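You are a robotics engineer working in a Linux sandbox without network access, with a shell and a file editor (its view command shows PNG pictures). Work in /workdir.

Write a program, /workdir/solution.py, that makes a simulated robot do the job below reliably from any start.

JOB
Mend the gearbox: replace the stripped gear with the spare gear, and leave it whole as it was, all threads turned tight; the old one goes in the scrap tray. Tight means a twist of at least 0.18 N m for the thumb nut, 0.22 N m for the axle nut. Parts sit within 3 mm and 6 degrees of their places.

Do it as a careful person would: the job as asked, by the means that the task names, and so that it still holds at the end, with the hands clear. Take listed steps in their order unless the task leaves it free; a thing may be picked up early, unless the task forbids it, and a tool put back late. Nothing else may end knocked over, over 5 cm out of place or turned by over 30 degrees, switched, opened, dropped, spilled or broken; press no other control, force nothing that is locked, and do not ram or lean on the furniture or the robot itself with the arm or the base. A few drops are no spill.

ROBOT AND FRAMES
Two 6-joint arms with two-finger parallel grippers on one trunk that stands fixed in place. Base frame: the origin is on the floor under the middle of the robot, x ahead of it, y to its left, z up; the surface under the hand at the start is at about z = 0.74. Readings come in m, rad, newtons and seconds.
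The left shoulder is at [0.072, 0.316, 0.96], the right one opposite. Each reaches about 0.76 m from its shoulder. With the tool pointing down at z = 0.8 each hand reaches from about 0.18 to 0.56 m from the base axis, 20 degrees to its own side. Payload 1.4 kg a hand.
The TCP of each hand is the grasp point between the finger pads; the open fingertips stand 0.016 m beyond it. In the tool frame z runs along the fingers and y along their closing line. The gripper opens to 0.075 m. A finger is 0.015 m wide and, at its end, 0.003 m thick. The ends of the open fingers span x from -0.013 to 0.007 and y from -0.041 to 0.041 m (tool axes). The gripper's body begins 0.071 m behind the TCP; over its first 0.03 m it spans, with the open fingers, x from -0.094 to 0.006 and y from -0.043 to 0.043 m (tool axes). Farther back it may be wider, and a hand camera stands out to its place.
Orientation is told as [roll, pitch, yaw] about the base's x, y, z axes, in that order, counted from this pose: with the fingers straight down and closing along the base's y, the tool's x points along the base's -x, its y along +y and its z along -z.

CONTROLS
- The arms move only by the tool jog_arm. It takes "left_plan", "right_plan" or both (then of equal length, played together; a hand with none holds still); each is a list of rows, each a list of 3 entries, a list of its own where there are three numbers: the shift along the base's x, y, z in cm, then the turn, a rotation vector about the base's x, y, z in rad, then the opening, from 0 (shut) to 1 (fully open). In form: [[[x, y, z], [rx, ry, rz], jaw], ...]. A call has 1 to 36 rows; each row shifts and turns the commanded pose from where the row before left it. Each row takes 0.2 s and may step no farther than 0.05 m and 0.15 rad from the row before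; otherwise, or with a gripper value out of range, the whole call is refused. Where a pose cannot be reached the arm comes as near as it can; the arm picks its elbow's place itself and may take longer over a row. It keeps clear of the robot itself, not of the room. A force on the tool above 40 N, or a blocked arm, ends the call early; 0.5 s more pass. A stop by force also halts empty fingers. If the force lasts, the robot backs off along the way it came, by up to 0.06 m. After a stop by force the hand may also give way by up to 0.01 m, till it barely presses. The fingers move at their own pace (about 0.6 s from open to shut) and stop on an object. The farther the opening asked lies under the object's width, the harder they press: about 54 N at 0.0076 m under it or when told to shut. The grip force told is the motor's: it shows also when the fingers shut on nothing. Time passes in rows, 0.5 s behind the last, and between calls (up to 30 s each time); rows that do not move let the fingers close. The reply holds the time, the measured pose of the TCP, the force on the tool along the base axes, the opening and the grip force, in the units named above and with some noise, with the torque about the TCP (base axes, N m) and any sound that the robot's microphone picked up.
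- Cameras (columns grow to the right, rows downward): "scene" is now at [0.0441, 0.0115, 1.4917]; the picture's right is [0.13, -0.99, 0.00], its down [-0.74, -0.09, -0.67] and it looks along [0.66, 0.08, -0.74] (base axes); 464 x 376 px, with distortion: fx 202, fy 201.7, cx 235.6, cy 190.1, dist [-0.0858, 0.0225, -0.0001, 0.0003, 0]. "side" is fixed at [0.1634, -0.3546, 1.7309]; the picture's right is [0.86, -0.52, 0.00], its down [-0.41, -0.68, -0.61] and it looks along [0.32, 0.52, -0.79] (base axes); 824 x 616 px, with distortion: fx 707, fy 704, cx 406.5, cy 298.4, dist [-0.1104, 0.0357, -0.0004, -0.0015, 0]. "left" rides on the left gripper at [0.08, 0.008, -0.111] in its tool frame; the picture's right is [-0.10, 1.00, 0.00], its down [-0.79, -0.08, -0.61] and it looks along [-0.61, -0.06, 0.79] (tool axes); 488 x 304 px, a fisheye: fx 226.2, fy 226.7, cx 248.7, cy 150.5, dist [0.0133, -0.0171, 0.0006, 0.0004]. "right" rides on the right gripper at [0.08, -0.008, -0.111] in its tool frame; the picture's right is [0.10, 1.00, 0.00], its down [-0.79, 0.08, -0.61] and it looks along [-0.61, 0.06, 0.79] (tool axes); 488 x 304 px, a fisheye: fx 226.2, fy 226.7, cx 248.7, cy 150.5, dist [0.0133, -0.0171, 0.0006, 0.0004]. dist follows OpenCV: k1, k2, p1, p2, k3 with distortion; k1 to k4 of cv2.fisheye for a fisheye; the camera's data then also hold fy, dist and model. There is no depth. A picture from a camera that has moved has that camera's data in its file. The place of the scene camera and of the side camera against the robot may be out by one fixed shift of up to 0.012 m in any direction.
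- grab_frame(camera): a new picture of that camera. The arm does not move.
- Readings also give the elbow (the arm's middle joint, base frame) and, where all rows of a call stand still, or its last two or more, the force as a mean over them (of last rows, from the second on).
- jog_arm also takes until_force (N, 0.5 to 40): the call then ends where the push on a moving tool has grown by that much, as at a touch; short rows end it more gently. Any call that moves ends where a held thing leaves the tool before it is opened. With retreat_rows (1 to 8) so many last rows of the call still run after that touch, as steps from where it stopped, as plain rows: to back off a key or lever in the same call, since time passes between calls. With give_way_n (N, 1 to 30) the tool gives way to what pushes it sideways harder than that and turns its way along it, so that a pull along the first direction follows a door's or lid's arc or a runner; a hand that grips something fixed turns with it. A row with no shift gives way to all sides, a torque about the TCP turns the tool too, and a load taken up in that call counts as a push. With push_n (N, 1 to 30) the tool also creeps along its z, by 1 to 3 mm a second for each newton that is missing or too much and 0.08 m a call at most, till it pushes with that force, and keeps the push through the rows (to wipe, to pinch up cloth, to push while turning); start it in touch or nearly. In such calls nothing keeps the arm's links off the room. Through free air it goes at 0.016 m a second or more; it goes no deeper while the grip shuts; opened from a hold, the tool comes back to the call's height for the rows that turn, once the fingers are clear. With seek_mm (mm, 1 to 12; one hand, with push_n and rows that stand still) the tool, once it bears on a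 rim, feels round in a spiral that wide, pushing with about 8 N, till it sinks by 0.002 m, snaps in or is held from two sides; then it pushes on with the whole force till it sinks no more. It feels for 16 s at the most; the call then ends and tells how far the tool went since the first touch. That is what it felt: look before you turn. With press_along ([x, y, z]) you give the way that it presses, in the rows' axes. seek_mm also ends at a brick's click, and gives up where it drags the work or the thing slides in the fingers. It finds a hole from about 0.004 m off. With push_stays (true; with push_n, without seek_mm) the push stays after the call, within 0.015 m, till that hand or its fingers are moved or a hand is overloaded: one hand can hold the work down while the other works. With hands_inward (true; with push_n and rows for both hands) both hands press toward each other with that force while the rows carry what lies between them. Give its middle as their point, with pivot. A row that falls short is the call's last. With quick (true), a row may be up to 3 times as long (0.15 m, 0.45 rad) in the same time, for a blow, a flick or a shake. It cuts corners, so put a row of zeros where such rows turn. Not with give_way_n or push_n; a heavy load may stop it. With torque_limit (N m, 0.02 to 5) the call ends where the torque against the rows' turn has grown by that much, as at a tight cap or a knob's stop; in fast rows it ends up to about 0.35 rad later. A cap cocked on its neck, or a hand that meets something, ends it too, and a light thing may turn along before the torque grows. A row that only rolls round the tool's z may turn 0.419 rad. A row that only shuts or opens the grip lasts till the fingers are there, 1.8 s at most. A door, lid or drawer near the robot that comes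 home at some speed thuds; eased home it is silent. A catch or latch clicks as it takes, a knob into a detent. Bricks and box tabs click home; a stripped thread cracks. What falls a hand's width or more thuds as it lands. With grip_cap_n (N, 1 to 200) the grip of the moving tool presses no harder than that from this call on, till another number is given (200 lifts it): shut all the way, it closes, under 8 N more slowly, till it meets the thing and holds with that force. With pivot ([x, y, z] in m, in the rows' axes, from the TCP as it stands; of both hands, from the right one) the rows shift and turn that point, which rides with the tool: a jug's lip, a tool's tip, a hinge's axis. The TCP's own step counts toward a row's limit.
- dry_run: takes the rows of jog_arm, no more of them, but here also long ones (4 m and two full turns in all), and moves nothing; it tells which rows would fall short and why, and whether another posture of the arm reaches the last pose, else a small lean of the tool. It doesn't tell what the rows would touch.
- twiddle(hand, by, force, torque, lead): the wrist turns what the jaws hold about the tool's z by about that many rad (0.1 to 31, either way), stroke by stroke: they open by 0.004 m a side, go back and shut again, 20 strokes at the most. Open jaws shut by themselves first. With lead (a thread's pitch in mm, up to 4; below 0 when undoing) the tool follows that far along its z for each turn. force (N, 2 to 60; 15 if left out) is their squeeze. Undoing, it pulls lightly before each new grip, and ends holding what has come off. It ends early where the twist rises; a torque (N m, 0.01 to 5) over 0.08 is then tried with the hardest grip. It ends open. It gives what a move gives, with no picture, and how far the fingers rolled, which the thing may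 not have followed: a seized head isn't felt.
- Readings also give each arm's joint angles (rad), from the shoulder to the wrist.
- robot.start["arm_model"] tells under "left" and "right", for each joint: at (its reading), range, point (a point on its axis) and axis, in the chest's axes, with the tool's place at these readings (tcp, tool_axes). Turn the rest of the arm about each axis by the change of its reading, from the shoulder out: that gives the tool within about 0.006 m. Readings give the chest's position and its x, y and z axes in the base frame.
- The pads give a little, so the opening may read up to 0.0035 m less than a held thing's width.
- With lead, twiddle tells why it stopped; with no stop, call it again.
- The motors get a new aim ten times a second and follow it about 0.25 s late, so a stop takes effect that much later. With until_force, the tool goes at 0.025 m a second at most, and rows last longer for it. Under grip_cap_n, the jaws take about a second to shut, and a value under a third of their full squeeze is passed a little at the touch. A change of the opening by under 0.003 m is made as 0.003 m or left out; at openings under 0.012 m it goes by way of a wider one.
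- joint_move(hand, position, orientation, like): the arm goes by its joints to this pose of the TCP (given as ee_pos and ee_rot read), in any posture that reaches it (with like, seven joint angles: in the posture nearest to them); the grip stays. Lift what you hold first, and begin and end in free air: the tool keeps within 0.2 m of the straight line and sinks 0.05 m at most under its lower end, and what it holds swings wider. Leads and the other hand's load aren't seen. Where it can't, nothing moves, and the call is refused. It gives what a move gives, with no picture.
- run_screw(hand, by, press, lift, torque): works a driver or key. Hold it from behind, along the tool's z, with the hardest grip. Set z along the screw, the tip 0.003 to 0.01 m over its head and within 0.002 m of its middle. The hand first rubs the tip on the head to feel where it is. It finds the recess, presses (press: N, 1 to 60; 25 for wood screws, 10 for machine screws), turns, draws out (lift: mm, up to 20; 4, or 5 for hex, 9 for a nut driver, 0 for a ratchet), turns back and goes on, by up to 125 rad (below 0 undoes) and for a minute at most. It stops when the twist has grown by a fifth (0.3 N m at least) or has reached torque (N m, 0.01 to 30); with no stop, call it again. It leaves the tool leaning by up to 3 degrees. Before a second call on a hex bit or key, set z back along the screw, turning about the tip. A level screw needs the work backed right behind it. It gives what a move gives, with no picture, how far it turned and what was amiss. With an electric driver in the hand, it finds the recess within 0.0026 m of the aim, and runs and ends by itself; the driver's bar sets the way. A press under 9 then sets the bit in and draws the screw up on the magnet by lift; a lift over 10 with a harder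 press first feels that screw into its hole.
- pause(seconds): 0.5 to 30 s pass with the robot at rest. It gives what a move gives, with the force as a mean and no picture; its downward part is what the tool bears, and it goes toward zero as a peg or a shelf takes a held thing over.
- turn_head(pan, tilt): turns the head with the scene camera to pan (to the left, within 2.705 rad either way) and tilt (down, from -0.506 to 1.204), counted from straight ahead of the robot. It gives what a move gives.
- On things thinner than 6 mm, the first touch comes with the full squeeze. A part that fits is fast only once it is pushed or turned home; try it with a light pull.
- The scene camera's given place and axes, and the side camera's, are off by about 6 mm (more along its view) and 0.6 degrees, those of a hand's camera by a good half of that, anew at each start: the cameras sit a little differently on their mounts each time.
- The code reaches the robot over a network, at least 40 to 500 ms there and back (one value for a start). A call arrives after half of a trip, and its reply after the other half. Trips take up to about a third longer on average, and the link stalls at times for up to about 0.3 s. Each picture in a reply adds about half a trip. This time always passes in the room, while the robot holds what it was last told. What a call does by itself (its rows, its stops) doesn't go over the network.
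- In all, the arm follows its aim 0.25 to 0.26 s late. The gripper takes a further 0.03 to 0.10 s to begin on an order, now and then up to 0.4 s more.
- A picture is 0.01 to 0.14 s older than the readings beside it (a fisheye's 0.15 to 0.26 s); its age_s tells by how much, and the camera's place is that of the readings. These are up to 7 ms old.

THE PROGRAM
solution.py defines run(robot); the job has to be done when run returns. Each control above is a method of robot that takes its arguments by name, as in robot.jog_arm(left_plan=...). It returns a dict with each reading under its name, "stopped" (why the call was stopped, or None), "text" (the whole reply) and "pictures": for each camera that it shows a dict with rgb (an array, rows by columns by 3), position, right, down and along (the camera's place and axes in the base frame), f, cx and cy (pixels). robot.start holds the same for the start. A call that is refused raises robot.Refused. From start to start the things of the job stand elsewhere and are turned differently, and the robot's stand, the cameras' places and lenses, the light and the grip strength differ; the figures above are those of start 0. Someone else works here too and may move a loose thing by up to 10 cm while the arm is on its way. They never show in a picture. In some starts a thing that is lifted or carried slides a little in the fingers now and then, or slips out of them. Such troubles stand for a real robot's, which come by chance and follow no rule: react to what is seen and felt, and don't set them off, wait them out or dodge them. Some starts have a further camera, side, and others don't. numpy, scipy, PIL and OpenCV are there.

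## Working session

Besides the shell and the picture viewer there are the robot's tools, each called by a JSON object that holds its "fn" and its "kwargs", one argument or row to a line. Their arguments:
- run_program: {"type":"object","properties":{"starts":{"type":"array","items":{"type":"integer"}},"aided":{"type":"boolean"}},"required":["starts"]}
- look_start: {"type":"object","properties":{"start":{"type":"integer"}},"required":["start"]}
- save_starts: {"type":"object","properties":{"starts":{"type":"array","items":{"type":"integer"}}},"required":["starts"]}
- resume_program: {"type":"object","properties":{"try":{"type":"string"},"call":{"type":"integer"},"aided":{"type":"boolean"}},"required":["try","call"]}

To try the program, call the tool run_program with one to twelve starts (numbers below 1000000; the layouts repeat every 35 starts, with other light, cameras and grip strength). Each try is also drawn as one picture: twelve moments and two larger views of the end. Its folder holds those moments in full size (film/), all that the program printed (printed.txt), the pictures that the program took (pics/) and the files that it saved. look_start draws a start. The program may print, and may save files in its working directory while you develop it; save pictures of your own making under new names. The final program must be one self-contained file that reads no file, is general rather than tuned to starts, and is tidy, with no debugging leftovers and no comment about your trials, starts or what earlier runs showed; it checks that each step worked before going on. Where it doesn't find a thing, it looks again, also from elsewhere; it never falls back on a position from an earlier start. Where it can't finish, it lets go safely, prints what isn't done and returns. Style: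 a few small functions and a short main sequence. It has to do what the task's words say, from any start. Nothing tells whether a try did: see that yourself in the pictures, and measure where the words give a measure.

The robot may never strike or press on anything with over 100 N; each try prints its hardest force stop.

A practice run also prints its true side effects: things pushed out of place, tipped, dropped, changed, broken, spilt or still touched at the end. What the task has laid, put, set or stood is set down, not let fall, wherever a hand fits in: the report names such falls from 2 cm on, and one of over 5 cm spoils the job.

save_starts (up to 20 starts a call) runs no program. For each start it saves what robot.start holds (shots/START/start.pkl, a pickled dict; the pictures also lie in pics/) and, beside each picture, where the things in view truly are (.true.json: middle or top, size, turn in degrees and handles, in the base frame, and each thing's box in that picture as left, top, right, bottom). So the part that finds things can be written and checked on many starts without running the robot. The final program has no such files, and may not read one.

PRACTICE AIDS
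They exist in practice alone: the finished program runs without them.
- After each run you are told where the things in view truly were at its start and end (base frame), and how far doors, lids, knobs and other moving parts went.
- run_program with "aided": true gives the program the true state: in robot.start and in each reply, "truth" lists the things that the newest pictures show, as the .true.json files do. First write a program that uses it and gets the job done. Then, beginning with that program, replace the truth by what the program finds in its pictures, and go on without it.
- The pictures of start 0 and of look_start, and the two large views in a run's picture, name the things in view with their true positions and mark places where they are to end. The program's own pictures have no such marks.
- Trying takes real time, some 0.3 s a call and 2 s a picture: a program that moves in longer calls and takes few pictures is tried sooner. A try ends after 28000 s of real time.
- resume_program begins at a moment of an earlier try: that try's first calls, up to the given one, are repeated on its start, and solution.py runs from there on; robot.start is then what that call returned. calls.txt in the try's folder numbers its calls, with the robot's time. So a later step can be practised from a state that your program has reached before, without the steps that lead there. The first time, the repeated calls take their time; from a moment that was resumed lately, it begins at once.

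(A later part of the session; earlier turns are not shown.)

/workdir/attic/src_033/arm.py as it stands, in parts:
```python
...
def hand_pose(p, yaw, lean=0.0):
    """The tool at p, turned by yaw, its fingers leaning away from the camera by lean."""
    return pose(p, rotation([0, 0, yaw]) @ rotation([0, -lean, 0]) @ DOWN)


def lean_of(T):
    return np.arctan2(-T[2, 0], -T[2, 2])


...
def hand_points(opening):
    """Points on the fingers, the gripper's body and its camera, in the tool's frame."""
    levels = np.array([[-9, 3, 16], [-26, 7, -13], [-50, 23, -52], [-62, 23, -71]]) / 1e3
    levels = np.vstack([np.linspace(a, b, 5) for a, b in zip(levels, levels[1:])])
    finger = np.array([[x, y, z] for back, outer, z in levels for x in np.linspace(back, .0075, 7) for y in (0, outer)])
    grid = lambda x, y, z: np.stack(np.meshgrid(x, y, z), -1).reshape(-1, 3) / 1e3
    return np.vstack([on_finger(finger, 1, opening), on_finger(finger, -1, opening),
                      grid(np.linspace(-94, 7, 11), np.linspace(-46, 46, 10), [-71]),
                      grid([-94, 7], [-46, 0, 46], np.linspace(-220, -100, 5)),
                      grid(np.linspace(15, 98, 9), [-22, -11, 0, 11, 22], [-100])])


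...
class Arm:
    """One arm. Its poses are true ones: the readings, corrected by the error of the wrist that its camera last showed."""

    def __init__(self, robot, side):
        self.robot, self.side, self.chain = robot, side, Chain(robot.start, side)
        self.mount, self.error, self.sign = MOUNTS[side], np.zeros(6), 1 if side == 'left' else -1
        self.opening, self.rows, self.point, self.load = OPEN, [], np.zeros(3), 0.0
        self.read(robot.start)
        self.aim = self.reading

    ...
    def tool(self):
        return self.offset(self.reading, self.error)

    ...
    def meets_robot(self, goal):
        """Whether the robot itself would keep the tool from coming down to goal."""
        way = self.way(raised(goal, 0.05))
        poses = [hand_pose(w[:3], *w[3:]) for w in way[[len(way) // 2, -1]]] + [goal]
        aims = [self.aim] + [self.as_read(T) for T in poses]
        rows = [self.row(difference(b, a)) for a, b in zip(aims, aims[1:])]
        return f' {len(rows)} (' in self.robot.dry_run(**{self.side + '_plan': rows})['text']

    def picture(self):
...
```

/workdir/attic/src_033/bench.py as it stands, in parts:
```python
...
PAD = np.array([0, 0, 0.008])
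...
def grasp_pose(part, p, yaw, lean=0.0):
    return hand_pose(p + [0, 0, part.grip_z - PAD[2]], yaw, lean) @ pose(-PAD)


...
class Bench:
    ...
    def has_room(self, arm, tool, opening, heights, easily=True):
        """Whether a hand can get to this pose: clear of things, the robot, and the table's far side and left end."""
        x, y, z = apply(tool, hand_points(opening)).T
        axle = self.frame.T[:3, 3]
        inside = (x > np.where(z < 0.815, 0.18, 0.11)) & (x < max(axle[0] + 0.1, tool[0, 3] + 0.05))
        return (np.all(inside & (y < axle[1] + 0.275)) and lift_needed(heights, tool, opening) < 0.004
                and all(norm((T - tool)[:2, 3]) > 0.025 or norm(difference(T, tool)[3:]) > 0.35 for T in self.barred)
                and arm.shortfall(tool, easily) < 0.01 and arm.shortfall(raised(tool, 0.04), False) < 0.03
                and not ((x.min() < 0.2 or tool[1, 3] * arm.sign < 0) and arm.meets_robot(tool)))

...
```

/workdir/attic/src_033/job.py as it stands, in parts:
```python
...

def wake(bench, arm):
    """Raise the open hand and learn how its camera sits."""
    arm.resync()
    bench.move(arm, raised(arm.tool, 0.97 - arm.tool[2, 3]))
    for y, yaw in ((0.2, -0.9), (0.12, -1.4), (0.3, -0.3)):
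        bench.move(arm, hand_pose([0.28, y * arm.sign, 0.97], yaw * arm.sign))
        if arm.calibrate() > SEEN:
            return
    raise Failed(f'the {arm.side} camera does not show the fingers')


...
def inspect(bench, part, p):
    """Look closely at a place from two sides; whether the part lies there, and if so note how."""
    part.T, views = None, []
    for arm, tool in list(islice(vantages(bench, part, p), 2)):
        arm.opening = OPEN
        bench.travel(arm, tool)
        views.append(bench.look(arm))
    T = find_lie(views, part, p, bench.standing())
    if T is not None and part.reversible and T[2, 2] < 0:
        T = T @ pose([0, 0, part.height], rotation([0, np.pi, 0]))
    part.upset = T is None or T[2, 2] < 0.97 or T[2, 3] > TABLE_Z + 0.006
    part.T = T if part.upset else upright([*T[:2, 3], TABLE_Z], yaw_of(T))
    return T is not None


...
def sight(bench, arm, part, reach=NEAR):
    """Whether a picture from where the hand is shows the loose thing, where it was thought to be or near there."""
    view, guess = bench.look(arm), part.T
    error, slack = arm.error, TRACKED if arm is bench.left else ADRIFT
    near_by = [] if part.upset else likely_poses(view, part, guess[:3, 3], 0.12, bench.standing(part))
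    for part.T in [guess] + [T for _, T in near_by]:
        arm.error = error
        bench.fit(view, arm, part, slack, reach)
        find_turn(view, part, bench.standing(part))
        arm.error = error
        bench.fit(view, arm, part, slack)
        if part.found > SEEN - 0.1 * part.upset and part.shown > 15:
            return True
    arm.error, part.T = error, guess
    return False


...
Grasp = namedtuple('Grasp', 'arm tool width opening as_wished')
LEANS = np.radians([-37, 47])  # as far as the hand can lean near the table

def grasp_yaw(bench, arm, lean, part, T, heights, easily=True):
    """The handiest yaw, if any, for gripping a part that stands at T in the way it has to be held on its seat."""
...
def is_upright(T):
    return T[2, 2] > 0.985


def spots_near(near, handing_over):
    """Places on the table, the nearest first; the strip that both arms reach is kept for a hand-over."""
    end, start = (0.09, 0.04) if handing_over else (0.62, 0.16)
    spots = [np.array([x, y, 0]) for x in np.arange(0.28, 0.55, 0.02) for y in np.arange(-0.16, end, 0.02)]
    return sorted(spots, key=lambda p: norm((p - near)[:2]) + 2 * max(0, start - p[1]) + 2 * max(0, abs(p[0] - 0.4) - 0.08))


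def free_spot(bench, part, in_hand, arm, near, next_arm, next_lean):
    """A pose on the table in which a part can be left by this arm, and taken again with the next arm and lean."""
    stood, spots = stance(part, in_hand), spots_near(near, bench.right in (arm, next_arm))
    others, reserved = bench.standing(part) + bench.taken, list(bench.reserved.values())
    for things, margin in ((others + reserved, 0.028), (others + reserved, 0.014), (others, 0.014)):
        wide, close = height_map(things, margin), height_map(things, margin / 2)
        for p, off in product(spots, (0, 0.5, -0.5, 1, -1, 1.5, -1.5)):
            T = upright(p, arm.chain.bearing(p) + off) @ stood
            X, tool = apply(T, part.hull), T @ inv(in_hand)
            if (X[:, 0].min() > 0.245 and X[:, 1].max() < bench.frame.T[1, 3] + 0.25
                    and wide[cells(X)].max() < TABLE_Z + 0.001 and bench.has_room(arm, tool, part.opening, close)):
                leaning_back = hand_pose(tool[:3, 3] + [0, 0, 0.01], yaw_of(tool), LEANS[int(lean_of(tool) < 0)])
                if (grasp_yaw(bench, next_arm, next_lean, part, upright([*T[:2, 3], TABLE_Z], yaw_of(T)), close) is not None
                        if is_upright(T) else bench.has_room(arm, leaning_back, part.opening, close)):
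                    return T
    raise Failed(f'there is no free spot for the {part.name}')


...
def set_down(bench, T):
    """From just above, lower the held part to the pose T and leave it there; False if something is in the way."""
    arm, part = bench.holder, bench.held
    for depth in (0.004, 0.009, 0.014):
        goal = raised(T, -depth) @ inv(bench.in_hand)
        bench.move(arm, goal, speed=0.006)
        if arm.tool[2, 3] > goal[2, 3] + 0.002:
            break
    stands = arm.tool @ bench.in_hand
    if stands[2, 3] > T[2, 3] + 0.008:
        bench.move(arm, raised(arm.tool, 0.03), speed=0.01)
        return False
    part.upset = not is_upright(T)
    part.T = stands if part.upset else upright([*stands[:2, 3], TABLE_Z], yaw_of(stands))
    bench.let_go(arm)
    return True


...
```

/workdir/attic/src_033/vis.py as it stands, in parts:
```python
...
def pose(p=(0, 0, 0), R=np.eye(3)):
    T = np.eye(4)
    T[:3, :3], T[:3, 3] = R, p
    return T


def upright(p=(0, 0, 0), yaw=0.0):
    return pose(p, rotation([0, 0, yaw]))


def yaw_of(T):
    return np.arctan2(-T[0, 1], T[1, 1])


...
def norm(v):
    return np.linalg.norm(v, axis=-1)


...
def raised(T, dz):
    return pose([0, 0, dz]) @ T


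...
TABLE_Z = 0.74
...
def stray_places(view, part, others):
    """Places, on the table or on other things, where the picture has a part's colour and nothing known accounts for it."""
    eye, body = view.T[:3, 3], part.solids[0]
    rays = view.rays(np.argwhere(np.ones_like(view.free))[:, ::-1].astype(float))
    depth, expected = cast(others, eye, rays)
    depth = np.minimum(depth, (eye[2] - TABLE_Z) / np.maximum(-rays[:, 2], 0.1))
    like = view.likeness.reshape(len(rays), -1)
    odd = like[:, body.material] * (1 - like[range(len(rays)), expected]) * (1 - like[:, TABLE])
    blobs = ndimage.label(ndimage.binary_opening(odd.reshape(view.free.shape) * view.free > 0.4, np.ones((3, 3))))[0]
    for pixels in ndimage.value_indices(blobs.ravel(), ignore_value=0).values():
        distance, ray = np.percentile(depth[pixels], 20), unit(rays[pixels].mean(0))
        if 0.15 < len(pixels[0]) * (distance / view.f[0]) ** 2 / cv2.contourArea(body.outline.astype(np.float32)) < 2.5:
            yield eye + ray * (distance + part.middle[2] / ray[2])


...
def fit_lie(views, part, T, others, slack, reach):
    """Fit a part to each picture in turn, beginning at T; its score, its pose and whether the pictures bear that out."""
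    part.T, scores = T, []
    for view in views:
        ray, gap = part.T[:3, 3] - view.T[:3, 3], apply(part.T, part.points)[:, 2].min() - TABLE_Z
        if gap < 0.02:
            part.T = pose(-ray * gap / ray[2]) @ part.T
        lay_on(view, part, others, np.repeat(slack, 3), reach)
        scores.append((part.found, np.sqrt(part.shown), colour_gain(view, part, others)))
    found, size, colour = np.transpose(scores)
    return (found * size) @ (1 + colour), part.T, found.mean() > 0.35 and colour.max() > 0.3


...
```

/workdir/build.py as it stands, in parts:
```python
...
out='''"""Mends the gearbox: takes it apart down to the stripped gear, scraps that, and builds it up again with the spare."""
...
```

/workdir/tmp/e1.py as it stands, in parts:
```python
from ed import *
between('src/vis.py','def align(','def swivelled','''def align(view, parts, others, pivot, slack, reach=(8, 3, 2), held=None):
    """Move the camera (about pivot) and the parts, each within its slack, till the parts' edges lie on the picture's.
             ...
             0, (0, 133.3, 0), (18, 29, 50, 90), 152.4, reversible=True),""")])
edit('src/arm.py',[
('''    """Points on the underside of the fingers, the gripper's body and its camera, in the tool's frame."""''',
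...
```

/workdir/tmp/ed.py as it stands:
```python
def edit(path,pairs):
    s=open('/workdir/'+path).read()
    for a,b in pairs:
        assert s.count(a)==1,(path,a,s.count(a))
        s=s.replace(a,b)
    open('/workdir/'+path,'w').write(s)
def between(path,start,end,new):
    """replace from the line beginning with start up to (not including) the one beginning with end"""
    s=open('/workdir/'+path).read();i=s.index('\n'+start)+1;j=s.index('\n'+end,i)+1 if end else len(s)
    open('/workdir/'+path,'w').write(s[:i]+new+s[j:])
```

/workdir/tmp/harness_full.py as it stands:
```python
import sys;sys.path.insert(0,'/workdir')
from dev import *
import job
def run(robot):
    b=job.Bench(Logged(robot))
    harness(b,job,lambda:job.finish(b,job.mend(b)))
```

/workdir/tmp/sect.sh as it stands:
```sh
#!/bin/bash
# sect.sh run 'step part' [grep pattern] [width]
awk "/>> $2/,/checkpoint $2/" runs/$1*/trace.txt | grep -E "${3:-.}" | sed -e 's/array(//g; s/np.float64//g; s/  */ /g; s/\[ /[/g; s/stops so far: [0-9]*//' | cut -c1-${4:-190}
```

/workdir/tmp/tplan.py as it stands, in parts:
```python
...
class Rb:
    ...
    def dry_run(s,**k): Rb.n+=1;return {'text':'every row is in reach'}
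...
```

```bash
cd /workdir; tmp/sect.sh 033_start44 'put_on axle nut' 'hold|height_on|pull|stroke|nudge|move.* off ' 200 | head -75
```

```text
1006 t2657 move l off [-0.3 0.3 31.7 -4. -3.5 -2204.1] miss [-0.3 0.4 1.3] F [-6.3 1.7 -2.5] w 36.1 
1007 t2659 move l off [-1.6 -1.1 26.3 -4.4 4. -2209.6] miss [-1.5 -1.1 -0.1] F [4.1 -1. 0.3] w 36.1 
 hold axle nut 77/0.74 [2.9 0.3 21.1] [-182.9 -10.6] off [-7. -2.3 21.1 -26.8 7.7 -2211.9] -145 [([500., 149., 911.]), -1.0, 3)]
1010 t2664 move l off [-1. 0.4 16.5 -2.6 4.8 -2208.6] miss [-0.9 0.3 2.1] F [1.2 -0.6 0.5] w 36.1 
 hold axle nut 78/0.73 [3. 0.3 21.1] [-187.4 -8.8] off [-2.8 -1.5 16.5 -7.2 1.2 -2235.6] -146 [([504., 150., 906.]), -1.0, 4)]
1012 t2666 nudge [2.8 1.5] off [-1. -0.5 16.5 7.3 5.5 -2237.6]
1013 t2668 nudge [1. 0.5] off [-0.5 0.3 16.6 15.6 12.6 -2238.9]
1014 t2671 move l off [-0.3 0.5 11.8 -4.4 -3. -2215.2] miss [-0.3 0.5 8.1] F [2.2 -0.6 9.3] w 36.1 
1015 stroke yaw -46 rise 0.9 h 7.7 nut [5.9 1.8 25.6] F [-4.6 2.9 -0.9] Mz 0.05 w 36.1 [(903.0, -136.0)]
1016 pull True rise 13.2 [-5.7 1.5 -2.1]
1017 t2687 move l off [-0. -3.1 17.8 -2.8 -5.3 -2209.6] miss [-0. -3. -0.6] F [-5.3 1.7 -1.6] w 36.1 
1018 t2689 move l off [0.3 1.1 13.7 -1. 2.3 -2229.9] miss [0.4 1. -0.7] F [4. -3.1 1.6] w 36.1 
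 hold axle nut 78/0.71 [3. 0.2 21.1] [-189.1 -4.5] off [0.3 1.2 12.7 2.5 -2.8 -2222.4] -145 [([507., 152., 902.]), 0.0, 4)]
1020 t2692 nudge [-0.3 -1.2] off [-0.8 -0.4 12.1 -4.5 -5.5 -2222.1]
1021 t2694 nudge [0.8 0.4] off [0.9 -0. 12.1 4.9 -6.1 -2222.6]
1022 t2696 move l off [1.1 -0.8 11.5 5.4 -9.8 -2232.3] miss [1. -0.7 7.8] F [4.7 -1.9 7.3] w 36.1 
1023 stroke yaw -48 rise -0.4 h 7.7 nut [2.3 4.1 24.6] F [-6.2 1.1 -1.3] Mz 0.06 w 36.1 [(902.0, -138.0)]
1024 pull True rise 16.5 [-6.9 2. -1.4]
1025 t2712 move l off [0.1 -2.7 19.8 -0.4 -8.3 -2230.5] miss [0.1 -2.6 1.4] F [-4.4 2.3 -1.3] w 36.1 
1026 t2714 move l off [1.3 1.2 16.2 2.3 -2.8 -2225.6] miss [1.2 1.2 1.8] F [3.1 -1.7 1.3] w 36.1 
 hold axle nut 77/0.73 [3. 0.2 21.1] [-186. -6.4] off [1.5 0.9 16.8 4. -1.3 -2207.4] -144 [([508., 152., 907.]), 0.0, 4)]
1028 t2716 nudge [-1.5 -0.9] off [-1.7 -0.8 15.6 -11.7 0.5 -2209. ]
1029 t2718 nudge [1.7 0.8] off [-0. -0. 15.3 -0.3 3.4 -2209.4]
1030 t2721 move l off [0.2 -0.7 13. 7.4 -8.9 -2224. ] miss [-0. -0.7 9.3] F [4.5 -1. 3.2] w 36.1 
1031 stroke yaw -48 rise -0.8 h 7.7 nut [3.8 1.2 25.5] F [-5. 2.2 -1.4] Mz 0.05 w 36.1 [(902.0, -138.0)]
1032 pull True rise 18.8 [-6.6 2.2 -2.3]
1033 t2736 move l off [-1.1 -2.1 19.5 -4.3 -5.1 -2227. ] miss [-1. -2. 1.1] F [-5.8 2.1 -1.4] w 36.0 
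1034 t2738 move l off [1.3 1.5 17.6 4. -1.3 -2206.3] miss [1.2 1.5 3.2] F [2.4 -1.3 3.8] w 36.0 
 hold axle nut 81/0.67 [3.5 0.2 26.1] [-151.2 -5.3] off [1.3 2.3 13.2 24.4 37.9 -2201.2] -144 [([508., 153., 903.]), 0.0, 7)]
1036 t2741 nudge [-1.3 -2.3] off [-2. -0.4 13.5 6.3 33.8 -2203.5]
1037 t2743 nudge [2. 0.4] off [-0.4 0. 13.7 15.5 33.2 -2203.3]
1038 t2745 move l off [0.3 -0. 13.8 12.6 -12.8 -2207.8] miss [-0.1 0.1 10.1] F [4.5 -1.6 3.8] w 36.0 
1039 stroke yaw -48 rise 0.2 h 7.7 nut [7.4 0.6 31.8] F [-2.2 0.7 -1.1] Mz 0.02 w 36.0 [(903.0, -138.0)]
1040 pull True rise 16.7 [-5.9 2.2 -2. ]
1041 t2761 move l off [-2.6 -2.3 18. -8.5 2.6 -2205.2] miss [-2.4 -2.2 -0.4] F [5.4 -0.5 1.7] w 36.0 
1042 t2763 move l off [-1. 1.8 14.1 2.9 6.5 -2203.2] miss [-1. 0.7 -0.3] F [3.5 -1.5 1.3] w 36.0 
 hold axle nut 80/0.72 [3.4 0.1 26.1] [-142.1 -9.5] off [-0.9 2. 13. 2.5 19.8 -2222.5] -145 [([506., 153., 903.]), 0.0, 5)]
1044 t2766 nudge [0.9 -1.1] off [-2. -0.8 12.3 -5.2 14.4 -2224.3]
1045 t2768 nudge [2. 1.7] off [-1.4 0.5 12.4 3.1 21.2 -2225.1]
1046 t2770 move l off [-0.1 1. 12.6 6.4 -7.8 -2201.2] miss [-0.3 0.2 8.9] F [4.3 -1.8 4. ] w 36.0 
1047 stroke yaw -46 rise 1.5 h 7.7 nut [8.7 0.1 31.8] F [4.7 -1.8 1.4] Mz 0.02 w 36.0 [(903.0, -136.0)]
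1048 pull True rise 18.6 [-6.2 1. -2.6]
1049 t2786 move l off [-1.6 -1.8 18.3 -5.4 4.1 -2202.8] miss [-1.5 -2.8 -0.1] F [3.8 -1.4 0.5] w 36.0 
1050 t2788 move l off [0.8 0.3 14.9 -0.2 0.6 -2218.7] miss [0.8 1.2 0.5] F [5. -1.6 0.4] w 36.0 
 hold axle nut 81/0.71 [3.4 0.1 26.1] [-139.5 -8. ] off [1.1 0.7 14.7 4.6 3.8 -2191.6] -143 [([508., 151., 904.]), 0.0, 5)]
1052 t2791 nudge [-1.1 -1.6] off [-2.5 -1.6 13.7 -12.9 6. -2193.4]
1053 t2793 nudge [2.5 0.7] off [-0.5 -0.6 13.8 1.4 9.1 -2194.9]
1054 t2795 move l off [0.3 -1.7 9.6 -2.3 -12.4 -2219.5] miss [0.2 -0.5 5.9] F [3.8 -2. 0.8] w 36.0 
1055 stroke yaw -49 rise 1.0 h 7.7 nut [1.9 3.6 29.2] F [2.8 -1.1 -0.8] Mz 0.04 w 36.0 [(900.0, -139.0)]
1056 pull True rise 18.3 [-5.5 1.2 -1.4]
1057 t2811 move l off [-3. -2.5 16.9 -12.4 6.8 -2223.6] miss [-2.7 -1.6 -1.5] F [4. -0.9 0. ] w 36.0 
1058 t2813 move l off [-0.7 0.5 14.5 -3.8 4.8 -2189.8] miss [0.3 0.4 0.1] F [5.4 -2.1 1.1] w 36.0 
 hold axle nut 79/0.74 [3.1 -0. 26.1] [-87.1 9.3] off [-0.8 0.5 14.4 42.9 54.7 -2217.5] -145 [([505., 151., 904.]), 0.0, 4)]
1060 t2817 move l off [0.4 -1.2 8.7 9. -10.3 -2196.2] miss [1. -1.1 5. ] F [7.4 -2.7 2.2] w 36.0 
1061 stroke yaw -45 rise 0.5 h 7.7 nut [2.2 3.5 27.6] F [2.8 -0.6 0. ] Mz 0.10 w 36.0 [(898.0, -135.0)]
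1062 pull False rise 1.3 [1.1 -0.1 -9. ]
1066 t2835 nudge [-2.8 0.6] tcp [2.1 -0.9 167.9] yaw 90
1067 t2837 nudge [-2.1 -0.5] tcp [1.1 -2.1 168. ] yaw 90
1068 stroke yaw -114 rise 0.0 h 7.7 nut [-0.9 1.6 18.8] F [7.9 -2.6 0.6] Mz 0.08 w 37.3 [(897.0, 20.0)]
1072 t2858 nudge [1.6 2.9] tcp [1.2 -1. 167.7] yaw 90
1073 stroke yaw -115 rise -1.4 h 6.5 nut [0. 2.2 18.1] F [-4.2 3.4 -0.8] Mz 0.07 w 37.8 [(897.0, 176.0)]
1078 t2882 nudge [1.9 -0.7] tcp [0.7 -0.9 164.9] yaw 90
1079 stroke yaw -114 rise 0.0 h 5.8 nut [0.4 1.6 17.3] F [9.3 -1.5 2.2] Mz 0.06 w 36.5 [(896.0, -27.0)]
1083 stroke yaw -80 rise 0.5 h 5.1 nut [0.6 0.7 22.6] F [3. 0.8 0.5] Mz -0.06 w 37.3 stopped in row 31 (left hand): the torque grew by the amount asked; th [(895.0, 162.0)]
1096 stroke yaw -114 rise 0.4 h 4.5 nut [-0.6 1.5 20.9] F [7.9 -2.2 0.7] Mz 0.09 w 37.1 [(895.0, -54.0)]
1101 t2959 nudge [-2.5 -0. ] tcp [-0.7 -1. 166.6] yaw 90
1102 stroke yaw -114 rise 0.1 h 3.8 nut [0.4 1.3 21.1] F [10.5 -4. 3.3] Mz 0.07 w 37.9 [(894.0, 102.0)]
1106 t2980 nudge [2.6 -0.9] tcp [-1. 0.2 161.2] yaw 90
1107 stroke yaw -114 rise 0.5 h 3.1 nut [1. 1.2 16.7] F [8.2 -1.1 2.1] Mz 0.04 w 36.8 [(893.0, -101.0)]
1113 stroke yaw -114 rise -0.2 h 2.4 nut [0.3 1.5 19. ] F [-2.6 1. -0.5] Mz 0.09 w 37.0 [(893.0, 54.0)]
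1118 stroke yaw -114 rise 1.0 h 1.7 nut [0.7 1.3 20.4] F [7.7 -1.7 1. ] Mz 0.08 w 37.9 [(892.0, -150.0)]
1123 stroke yaw -112 rise 0.2 h 1.0 nut [1.8 1.8 18.7] F [3.7 -1. -5.6] Mz 0.34 w 37.0 [(891.0, 8.0)]
1127 t3072 nudge [2.5 -0.6] tcp [-0.5 0.1 158.6] yaw 90
1128 stroke yaw 79 rise 0.1 h 0.3 nut [3.3 2. 16. ] F [1.3 1.3 1.1] Mz -0.62 w 37.4 stopped in row 6 (left hand): the torque grew by the amount asked; the [(891.0, -3.0)]
<< height_on_pin 0.0001883970737415197 
```

```bash
cd /workdir/tmp; python3 - <<'E'
from ed import *
edit('src/arm.py',[
("    levels = np.array([[-9, 3, 16], [-26, 7, -13], [-50, 23, -52], [-62, 23, -71]]) / 1e3\n",
 "    levels = np.array([[-9, 3, 16], [-26, 7, -13], [-55, 18, -40], [-94, 25, -56]]) / 1e3\n"),
("    finger = np.array([[x, y, z] for back, outer, z in levels for x in np.linspace(back, .0075, 7) for y in (0, outer)])",
 "    finger = np.array([[x, y, z] for back, outer, z in levels for x in np.linspace(back, .0075, 9) for y in (0, outer)])"),
('''        """Whether the robot itself would keep the tool from coming down to goal."""
        way = self.way(raised(goal, 0.05))
        poses = [hand_pose(w[:3], *w[3:]) for w in way[[len(way) // 2, -1]]] + [goal]
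''','''        """Whether the robot's body would keep the tool from coming down to goal, and a little past it."""
        way = self.way(raised(goal, 0.05))
        poses = [hand_pose(w[:3], *w[3:]) for w in way[[len(way) // 2, -1]]] + [pose([-0.015, 0, -0.015]) @ goal]
'''),
('''        return f' {len(rows)} (' in self.robot.dry_run(**{self.side + '_plan': rows})['text']
''','''        answer = self.robot.dry_run(**{self.side + '_plan': rows})['text']
        return f' {len(rows)} (' in answer and 'other arm' not in answer
'''),
('''    """One arm. Its poses are true ones: the readings, corrected by the error of the wrist that its camera last showed."""''',
 '''    """One arm. Its poses are true ones: the readings, corrected by the wrist's error as its camera last showed it."""'''),
])
edit('src/bench.py',[
("    return hand_pose(p + [0, 0, part.grip_z - PAD[2]], yaw, lean) @ pose(-PAD)",
 "    return hand_pose(p + [0, 0, part.grip_z - PAD[2] + 0.004 * lean ** 2], yaw, lean) @ pose(-PAD)"),
("                and not ((x.min() < 0.2 or tool[1, 3] * arm.sign < 0) and arm.meets_robot(tool)))",
 "                and not (x.min() < 0.22 and arm.meets_robot(tool)))"),
])
edit('src/job.py',[
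("LEANS = np.radians([-37, 47])","LEANS = np.radians([-34, 47])"),
("    for part.T in [guess] + [T for _, T in near_by]:\n",
 "    for part.T in [guess] + [T if part.is_long else upright(T[:3, 3], yaw_of(guess)) for _, T in near_by]:\n"),
('''                leaning_back = hand_pose(tool[:3, 3] + [0, 0, 0.01], yaw_of(tool), LEANS[int(lean_of(tool) < 0)])
                if (grasp_yaw(bench, next_arm, next_lean, part, upright([*T[:2, 3], TABLE_Z], yaw_of(T)), close) is not None
                        if is_upright(T) else bench.has_room(arm, leaning_back, part.opening, close)):
                    return T
''','''                leaning_back = hand_pose(tool[:3, 3] + [0, 0, 0.01], yaw_of(tool), LEANS[int(lean_of(tool) < 0)])
                if (grasp_yaw(bench, next_arm, next_lean, part, on_table(T), close) is not None if is_upright(T)
                        else bench.has_room(arm, leaning_back, part.opening, close)):
                    return T
'''),
("    part.T = stands if part.upset else upright([*stands[:2, 3], TABLE_Z], yaw_of(stands))","    part.T = stands if part.upset else on_table(stands)"),
("    part.T = T if part.upset else upright([*T[:2, 3], TABLE_Z], yaw_of(T))","    part.T = T if part.upset else on_table(T)"),
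('''def wake(bench, arm):''','''def on_table(T):
    return upright([*T[:2, 3], TABLE_Z], yaw_of(T))


def wake(bench, arm):'''),
])
edit('src/vis.py',[
('''"""Places, on the table or on other things, where the picture has a part's colour and nothing known accounts for it."""''',
 '''"""Places, on the table or on other things, where the picture has a part's colour that nothing known explains."""'''),
('''"""Fit a part to each picture in turn, beginning at T; its score, its pose and whether the pictures bear that out."""''',
 '''"""Fit a part to each picture in turn, beginning at T; its score, its pose and whether the pictures bear it out."""'''),
])
E
cd ..; python3 tmp/lint.py; python3 tmp/tplan.py 2>&1 | cut -c1-200
```

```text
1871 lines
long 1371 124 return sorted(spots, key=lambda p: norm((p - near)[:2]) + 2 
0 [0.507 0.35 ] 2s dry6 10:-105..115 0 0 10:-100..100 10:40..115 0 0 0 tray right -88 lean 0 [0.42 0.08] spare gear relay left 105 lean -25 w27 [0.4  0.16]
1 [0.457 0.35 ] 1s dry0 10:-105..115 0 0 10:-100..100 10:40..115 0 0 0 tray right 2 lean 42 [0.46 0.08]
2 [0.457 0.35 ] 1s dry0 10:-105..115 0 0 10:-100..100 10:40..115 0 0 0 tray right 7 lean 42 [0.46 0.08] spare gear relay left 0 lean 38 w27 [0.54 0.16]
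3 [0.457 0.4  ] 1s dry0 10:-95..115 0 0 10:-100..100 10:40..115 0 0 0 tray right 20 lean 42 [0.46 0.08]
4 [0.507 0.25 ] 2s dry8 10:-115..105 0 0 10:-100..90 10:40..110 0 0 0 tray right 1 lean 42 [0.48 0.04] spare gear relay left 0 lean 38 w27 [0.48 0.04]
5 [0.457 0.35 ] 1s dry3 10:-105..115 0 0 10:-100..100 10:40..115 0 0 0 tray left -16 lean 42 [0.54 0.16]
6 [0.457 0.25 ] 2s dry7 10:-115..105 0 0 10:-100..90 10:40..110 0 0 0 tray left -22 lean 30 [0.28 0.06]
7 [0.457 0.35 ] 1s dry0 10:-105..115 0 0 10:-100..100 10:40..115 0 0 0 tray left 3 lean 42 [0.54 0.16]
8 [0.507 0.25 ] 2s dry8 10:-115..105 0 0 10:-100..90 10:40..110 0 0 0 tray right 2 lean 42 [0.48 0.04] spare gear relay left 15 lean 47 w27 [0.48 0.04]
9 [0.507 0.15 ] 2s dry7 10:-115..80 0 0 15:-80..20 10:40..100 0 0 10 tray left -31 lean 42 [0.28 0.2 ] spare gear relay left -45 lean 52 w27 [0.4  0.02]
10 [0.457 0.35 ] 2s dry0 10:-105..115 0 0 10:-100..100 10:40..115 0 0 0 tray right 11 lean 42 [0.46 0.08] spare gear relay left -90 lean 2 w27 [0.54 0.16]
11 [0.507 0.25 ] 2s dry5 10:-115..105 0 0 10:-100..90 10:40..110 0 0 0 tray right -2 lean 42 [0.48 0.04]
12 [0.457 0.3  ] 2s dry2 10:-110..110 0 0 10:-100..95 10:40..115 0 0 0 tray right -8 lean 42 [0.42 0.04] spare gear relay left 0 lean 38 w27 [0.28 0.14]
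13 [0.507 0.25 ] 2s dry8 10:-115..105 0 0 10:-100..90 10:40..110 0 0 0 tray right 0 lean 0 [0.46 0.04] spare gear relay left 0 lean 38 w27 [0.48 0.04]
14 [0.457 0.3  ] 2s dry0 10:-110..110 0 0 10:-100..95 10:40..115 0 0 0 tray right 14 lean 42 [0.42 0.04] spare gear relay left -90 lean 2 w27 [0.54 0.12]
15 [0.457 0.25 ] 2s dry6 10:-115..105 0 0 10:-100..90 10:40..110 0 0 0 tray right 84 lean 0 [0.46 0.04] spare gear relay left 0 lean 38 w27 [0.48 0.04]
16 [0.507 0.3  ] 2s dry4 10:-110..110 0 0 10:-100..95 10:40..115 0 0 0 tray right -86 lean 0 [0.44 0.06] spare gear relay left -30 lean 20 w27 [0.34 0.16]
17 [0.457 0.25 ] 1s dry8 10:-115..105 0 0 10:-100..90 10:40..110 0 0 0 tray right 89 lean 30 [0.4  0.02]
18 [0.507 0.35 ] 1s dry6 10:-105..115 0 0 10:-100..100 10:40..115 0 0 0 tray right 3 lean 42 [0.48 0.08] spare gear relay left 0 lean 38 w27 [0.4  0.16]
19 [0.457 0.3  ] 1s dry0 10:-110..110 0 0 10:-100..95 10:40..115 0 0 0 tray right 6 lean 30 [0.42 0.04] spare gear relay left -90 lean 29 w27 [0.48 0.02]
20 [0.507 0.3  ] 1s dry6 10:-110..110 0 0 10:-100..95 10:40..115 0 0 0 tray right 22 lean 42 [0.48 0.08]
21 [0.457 0.35 ] 2s dry1 10:-105..115 0 0 10:-100..100 10:40..115 0 0 0 tray left -10 lean 42 [0.32 0.14] spare gear relay left 0 lean 38 w27 [0.54 0.16]
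22 [0.507 0.3  ] 1s dry4 10:-110..110 0 0 10:-100..95 10:40..115 0 0 0 tray right -5 lean 42 [0.48 0.08] spare gear relay left 30 lean 47 w27 [0.34 0.16]
23 [0.507 0.25 ] 2s dry8 10:-115..105 0 0 10:-100..90 10:40..110 0 0 0 tray right 11 lean 42 [0.48 0.04] spare gear relay left 0 lean 38 w27 [0.48 0.04]
24 [0.507 0.25 ] 2s dry8 10:-115..105 0 0 10:-100..90 10:40..110 0 0 0 tray right -84 lean 0 [0.46 0.04] spare gear relay left 0 lean 38 w27 [0.48 0.04]
25 [0.457 0.35 ] 1s dry3 10:-105..115 0 0 10:-100..100 10:40..115 0 0 0 tray left -37 lean 30 [0.36 0.1 ] spare gear relay left -90 lean 2 w27 [0.54 0.16]
26 [0.507 0.25 ] 2s dry8 10:-115..105 0 0 10:-100..90 10:40..110 0 0 0 tray right -4 lean 52 [0.48 0.04] spare gear relay left 15 lean 47 w27 [0.48 0.04]
27 [0.507 0.25 ] 1s dry11 10:-115..105 0 0 10:-100..90 10:40..110 0 0 0 tray right -13 lean 42 [0.48 0.04]
28 [0.507 0.25 ] 1s dry8 10:-115..105 0 0 10:-100..90 10:40..110 0 0 0 tray right -1 lean 42 [0.48 0.04] spare gear relay left 0 lean 38 w27 [0.48 0.04]
29 [0.507 0.25 ] 2s dry8 10:-115..105 0 0 10:-100..90 10:40..110 0 0 0 tray right -1 lean 0 [0.46 0.04] spare gear relay left 0 lean 38 w27 [0.48 0.04]
30 [0.457 0.3  ] 2s dry1 10:-110..110 0 0 10:-100..95 10:40..115 0 0 0 tray right -5 lean 42 [0.32 0.08]
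31 [0.457 0.35 ] 2s dry2 10:-105..115 0 0 10:-100..100 10:40..115 0 0 0 tray left -22 lean 42 [0.54 0.16]
32 [0.507 0.3  ] 1s dry6 10:-110..110 0 0 10:-100..95 10:40..115 0 0 0 tray right 0 lean 30 [0.48 0.06]
33 [0.457 0.3  ] 1s dry0 10:-110..110 0 0 10:-100..95 10:40..115 0 0 0 tray right 21 lean 42 [0.42 0.04] spare gear relay left 90 lean 2 w27 [0.54 0.42]
34 [0.457 0.3  ] 1s dry2 10:-110..110 0 0 10:-100..95 10:40..115 0 0 0 tray right 23 lean 42 [0.42 0.04] spare gear relay left 0 lean 38 w27 [0.28 0.14]
```

```bash
cd /workdir/tmp; python3 - <<'E'
from ed import *
edit('src/job.py',[
("    return sorted(spots, key=lambda p: norm((p - near)[:2]) + 2 * max(0, start - p[1]) + 2 * max(0, abs(p[0] - 0.4) - 0.08))",
 "    outlying = lambda p: max(0, start - p[1]) + max(0, abs(p[0] - 0.4) - 0.08)\n    return sorted(spots, key=lambda p: norm((p - near)[:2]) + 2 * outlying(p))")])
E
cd ..; python3 tmp/lint.py; cp tmp/harness_full.py solution.py
```

```text
1872 lines
```

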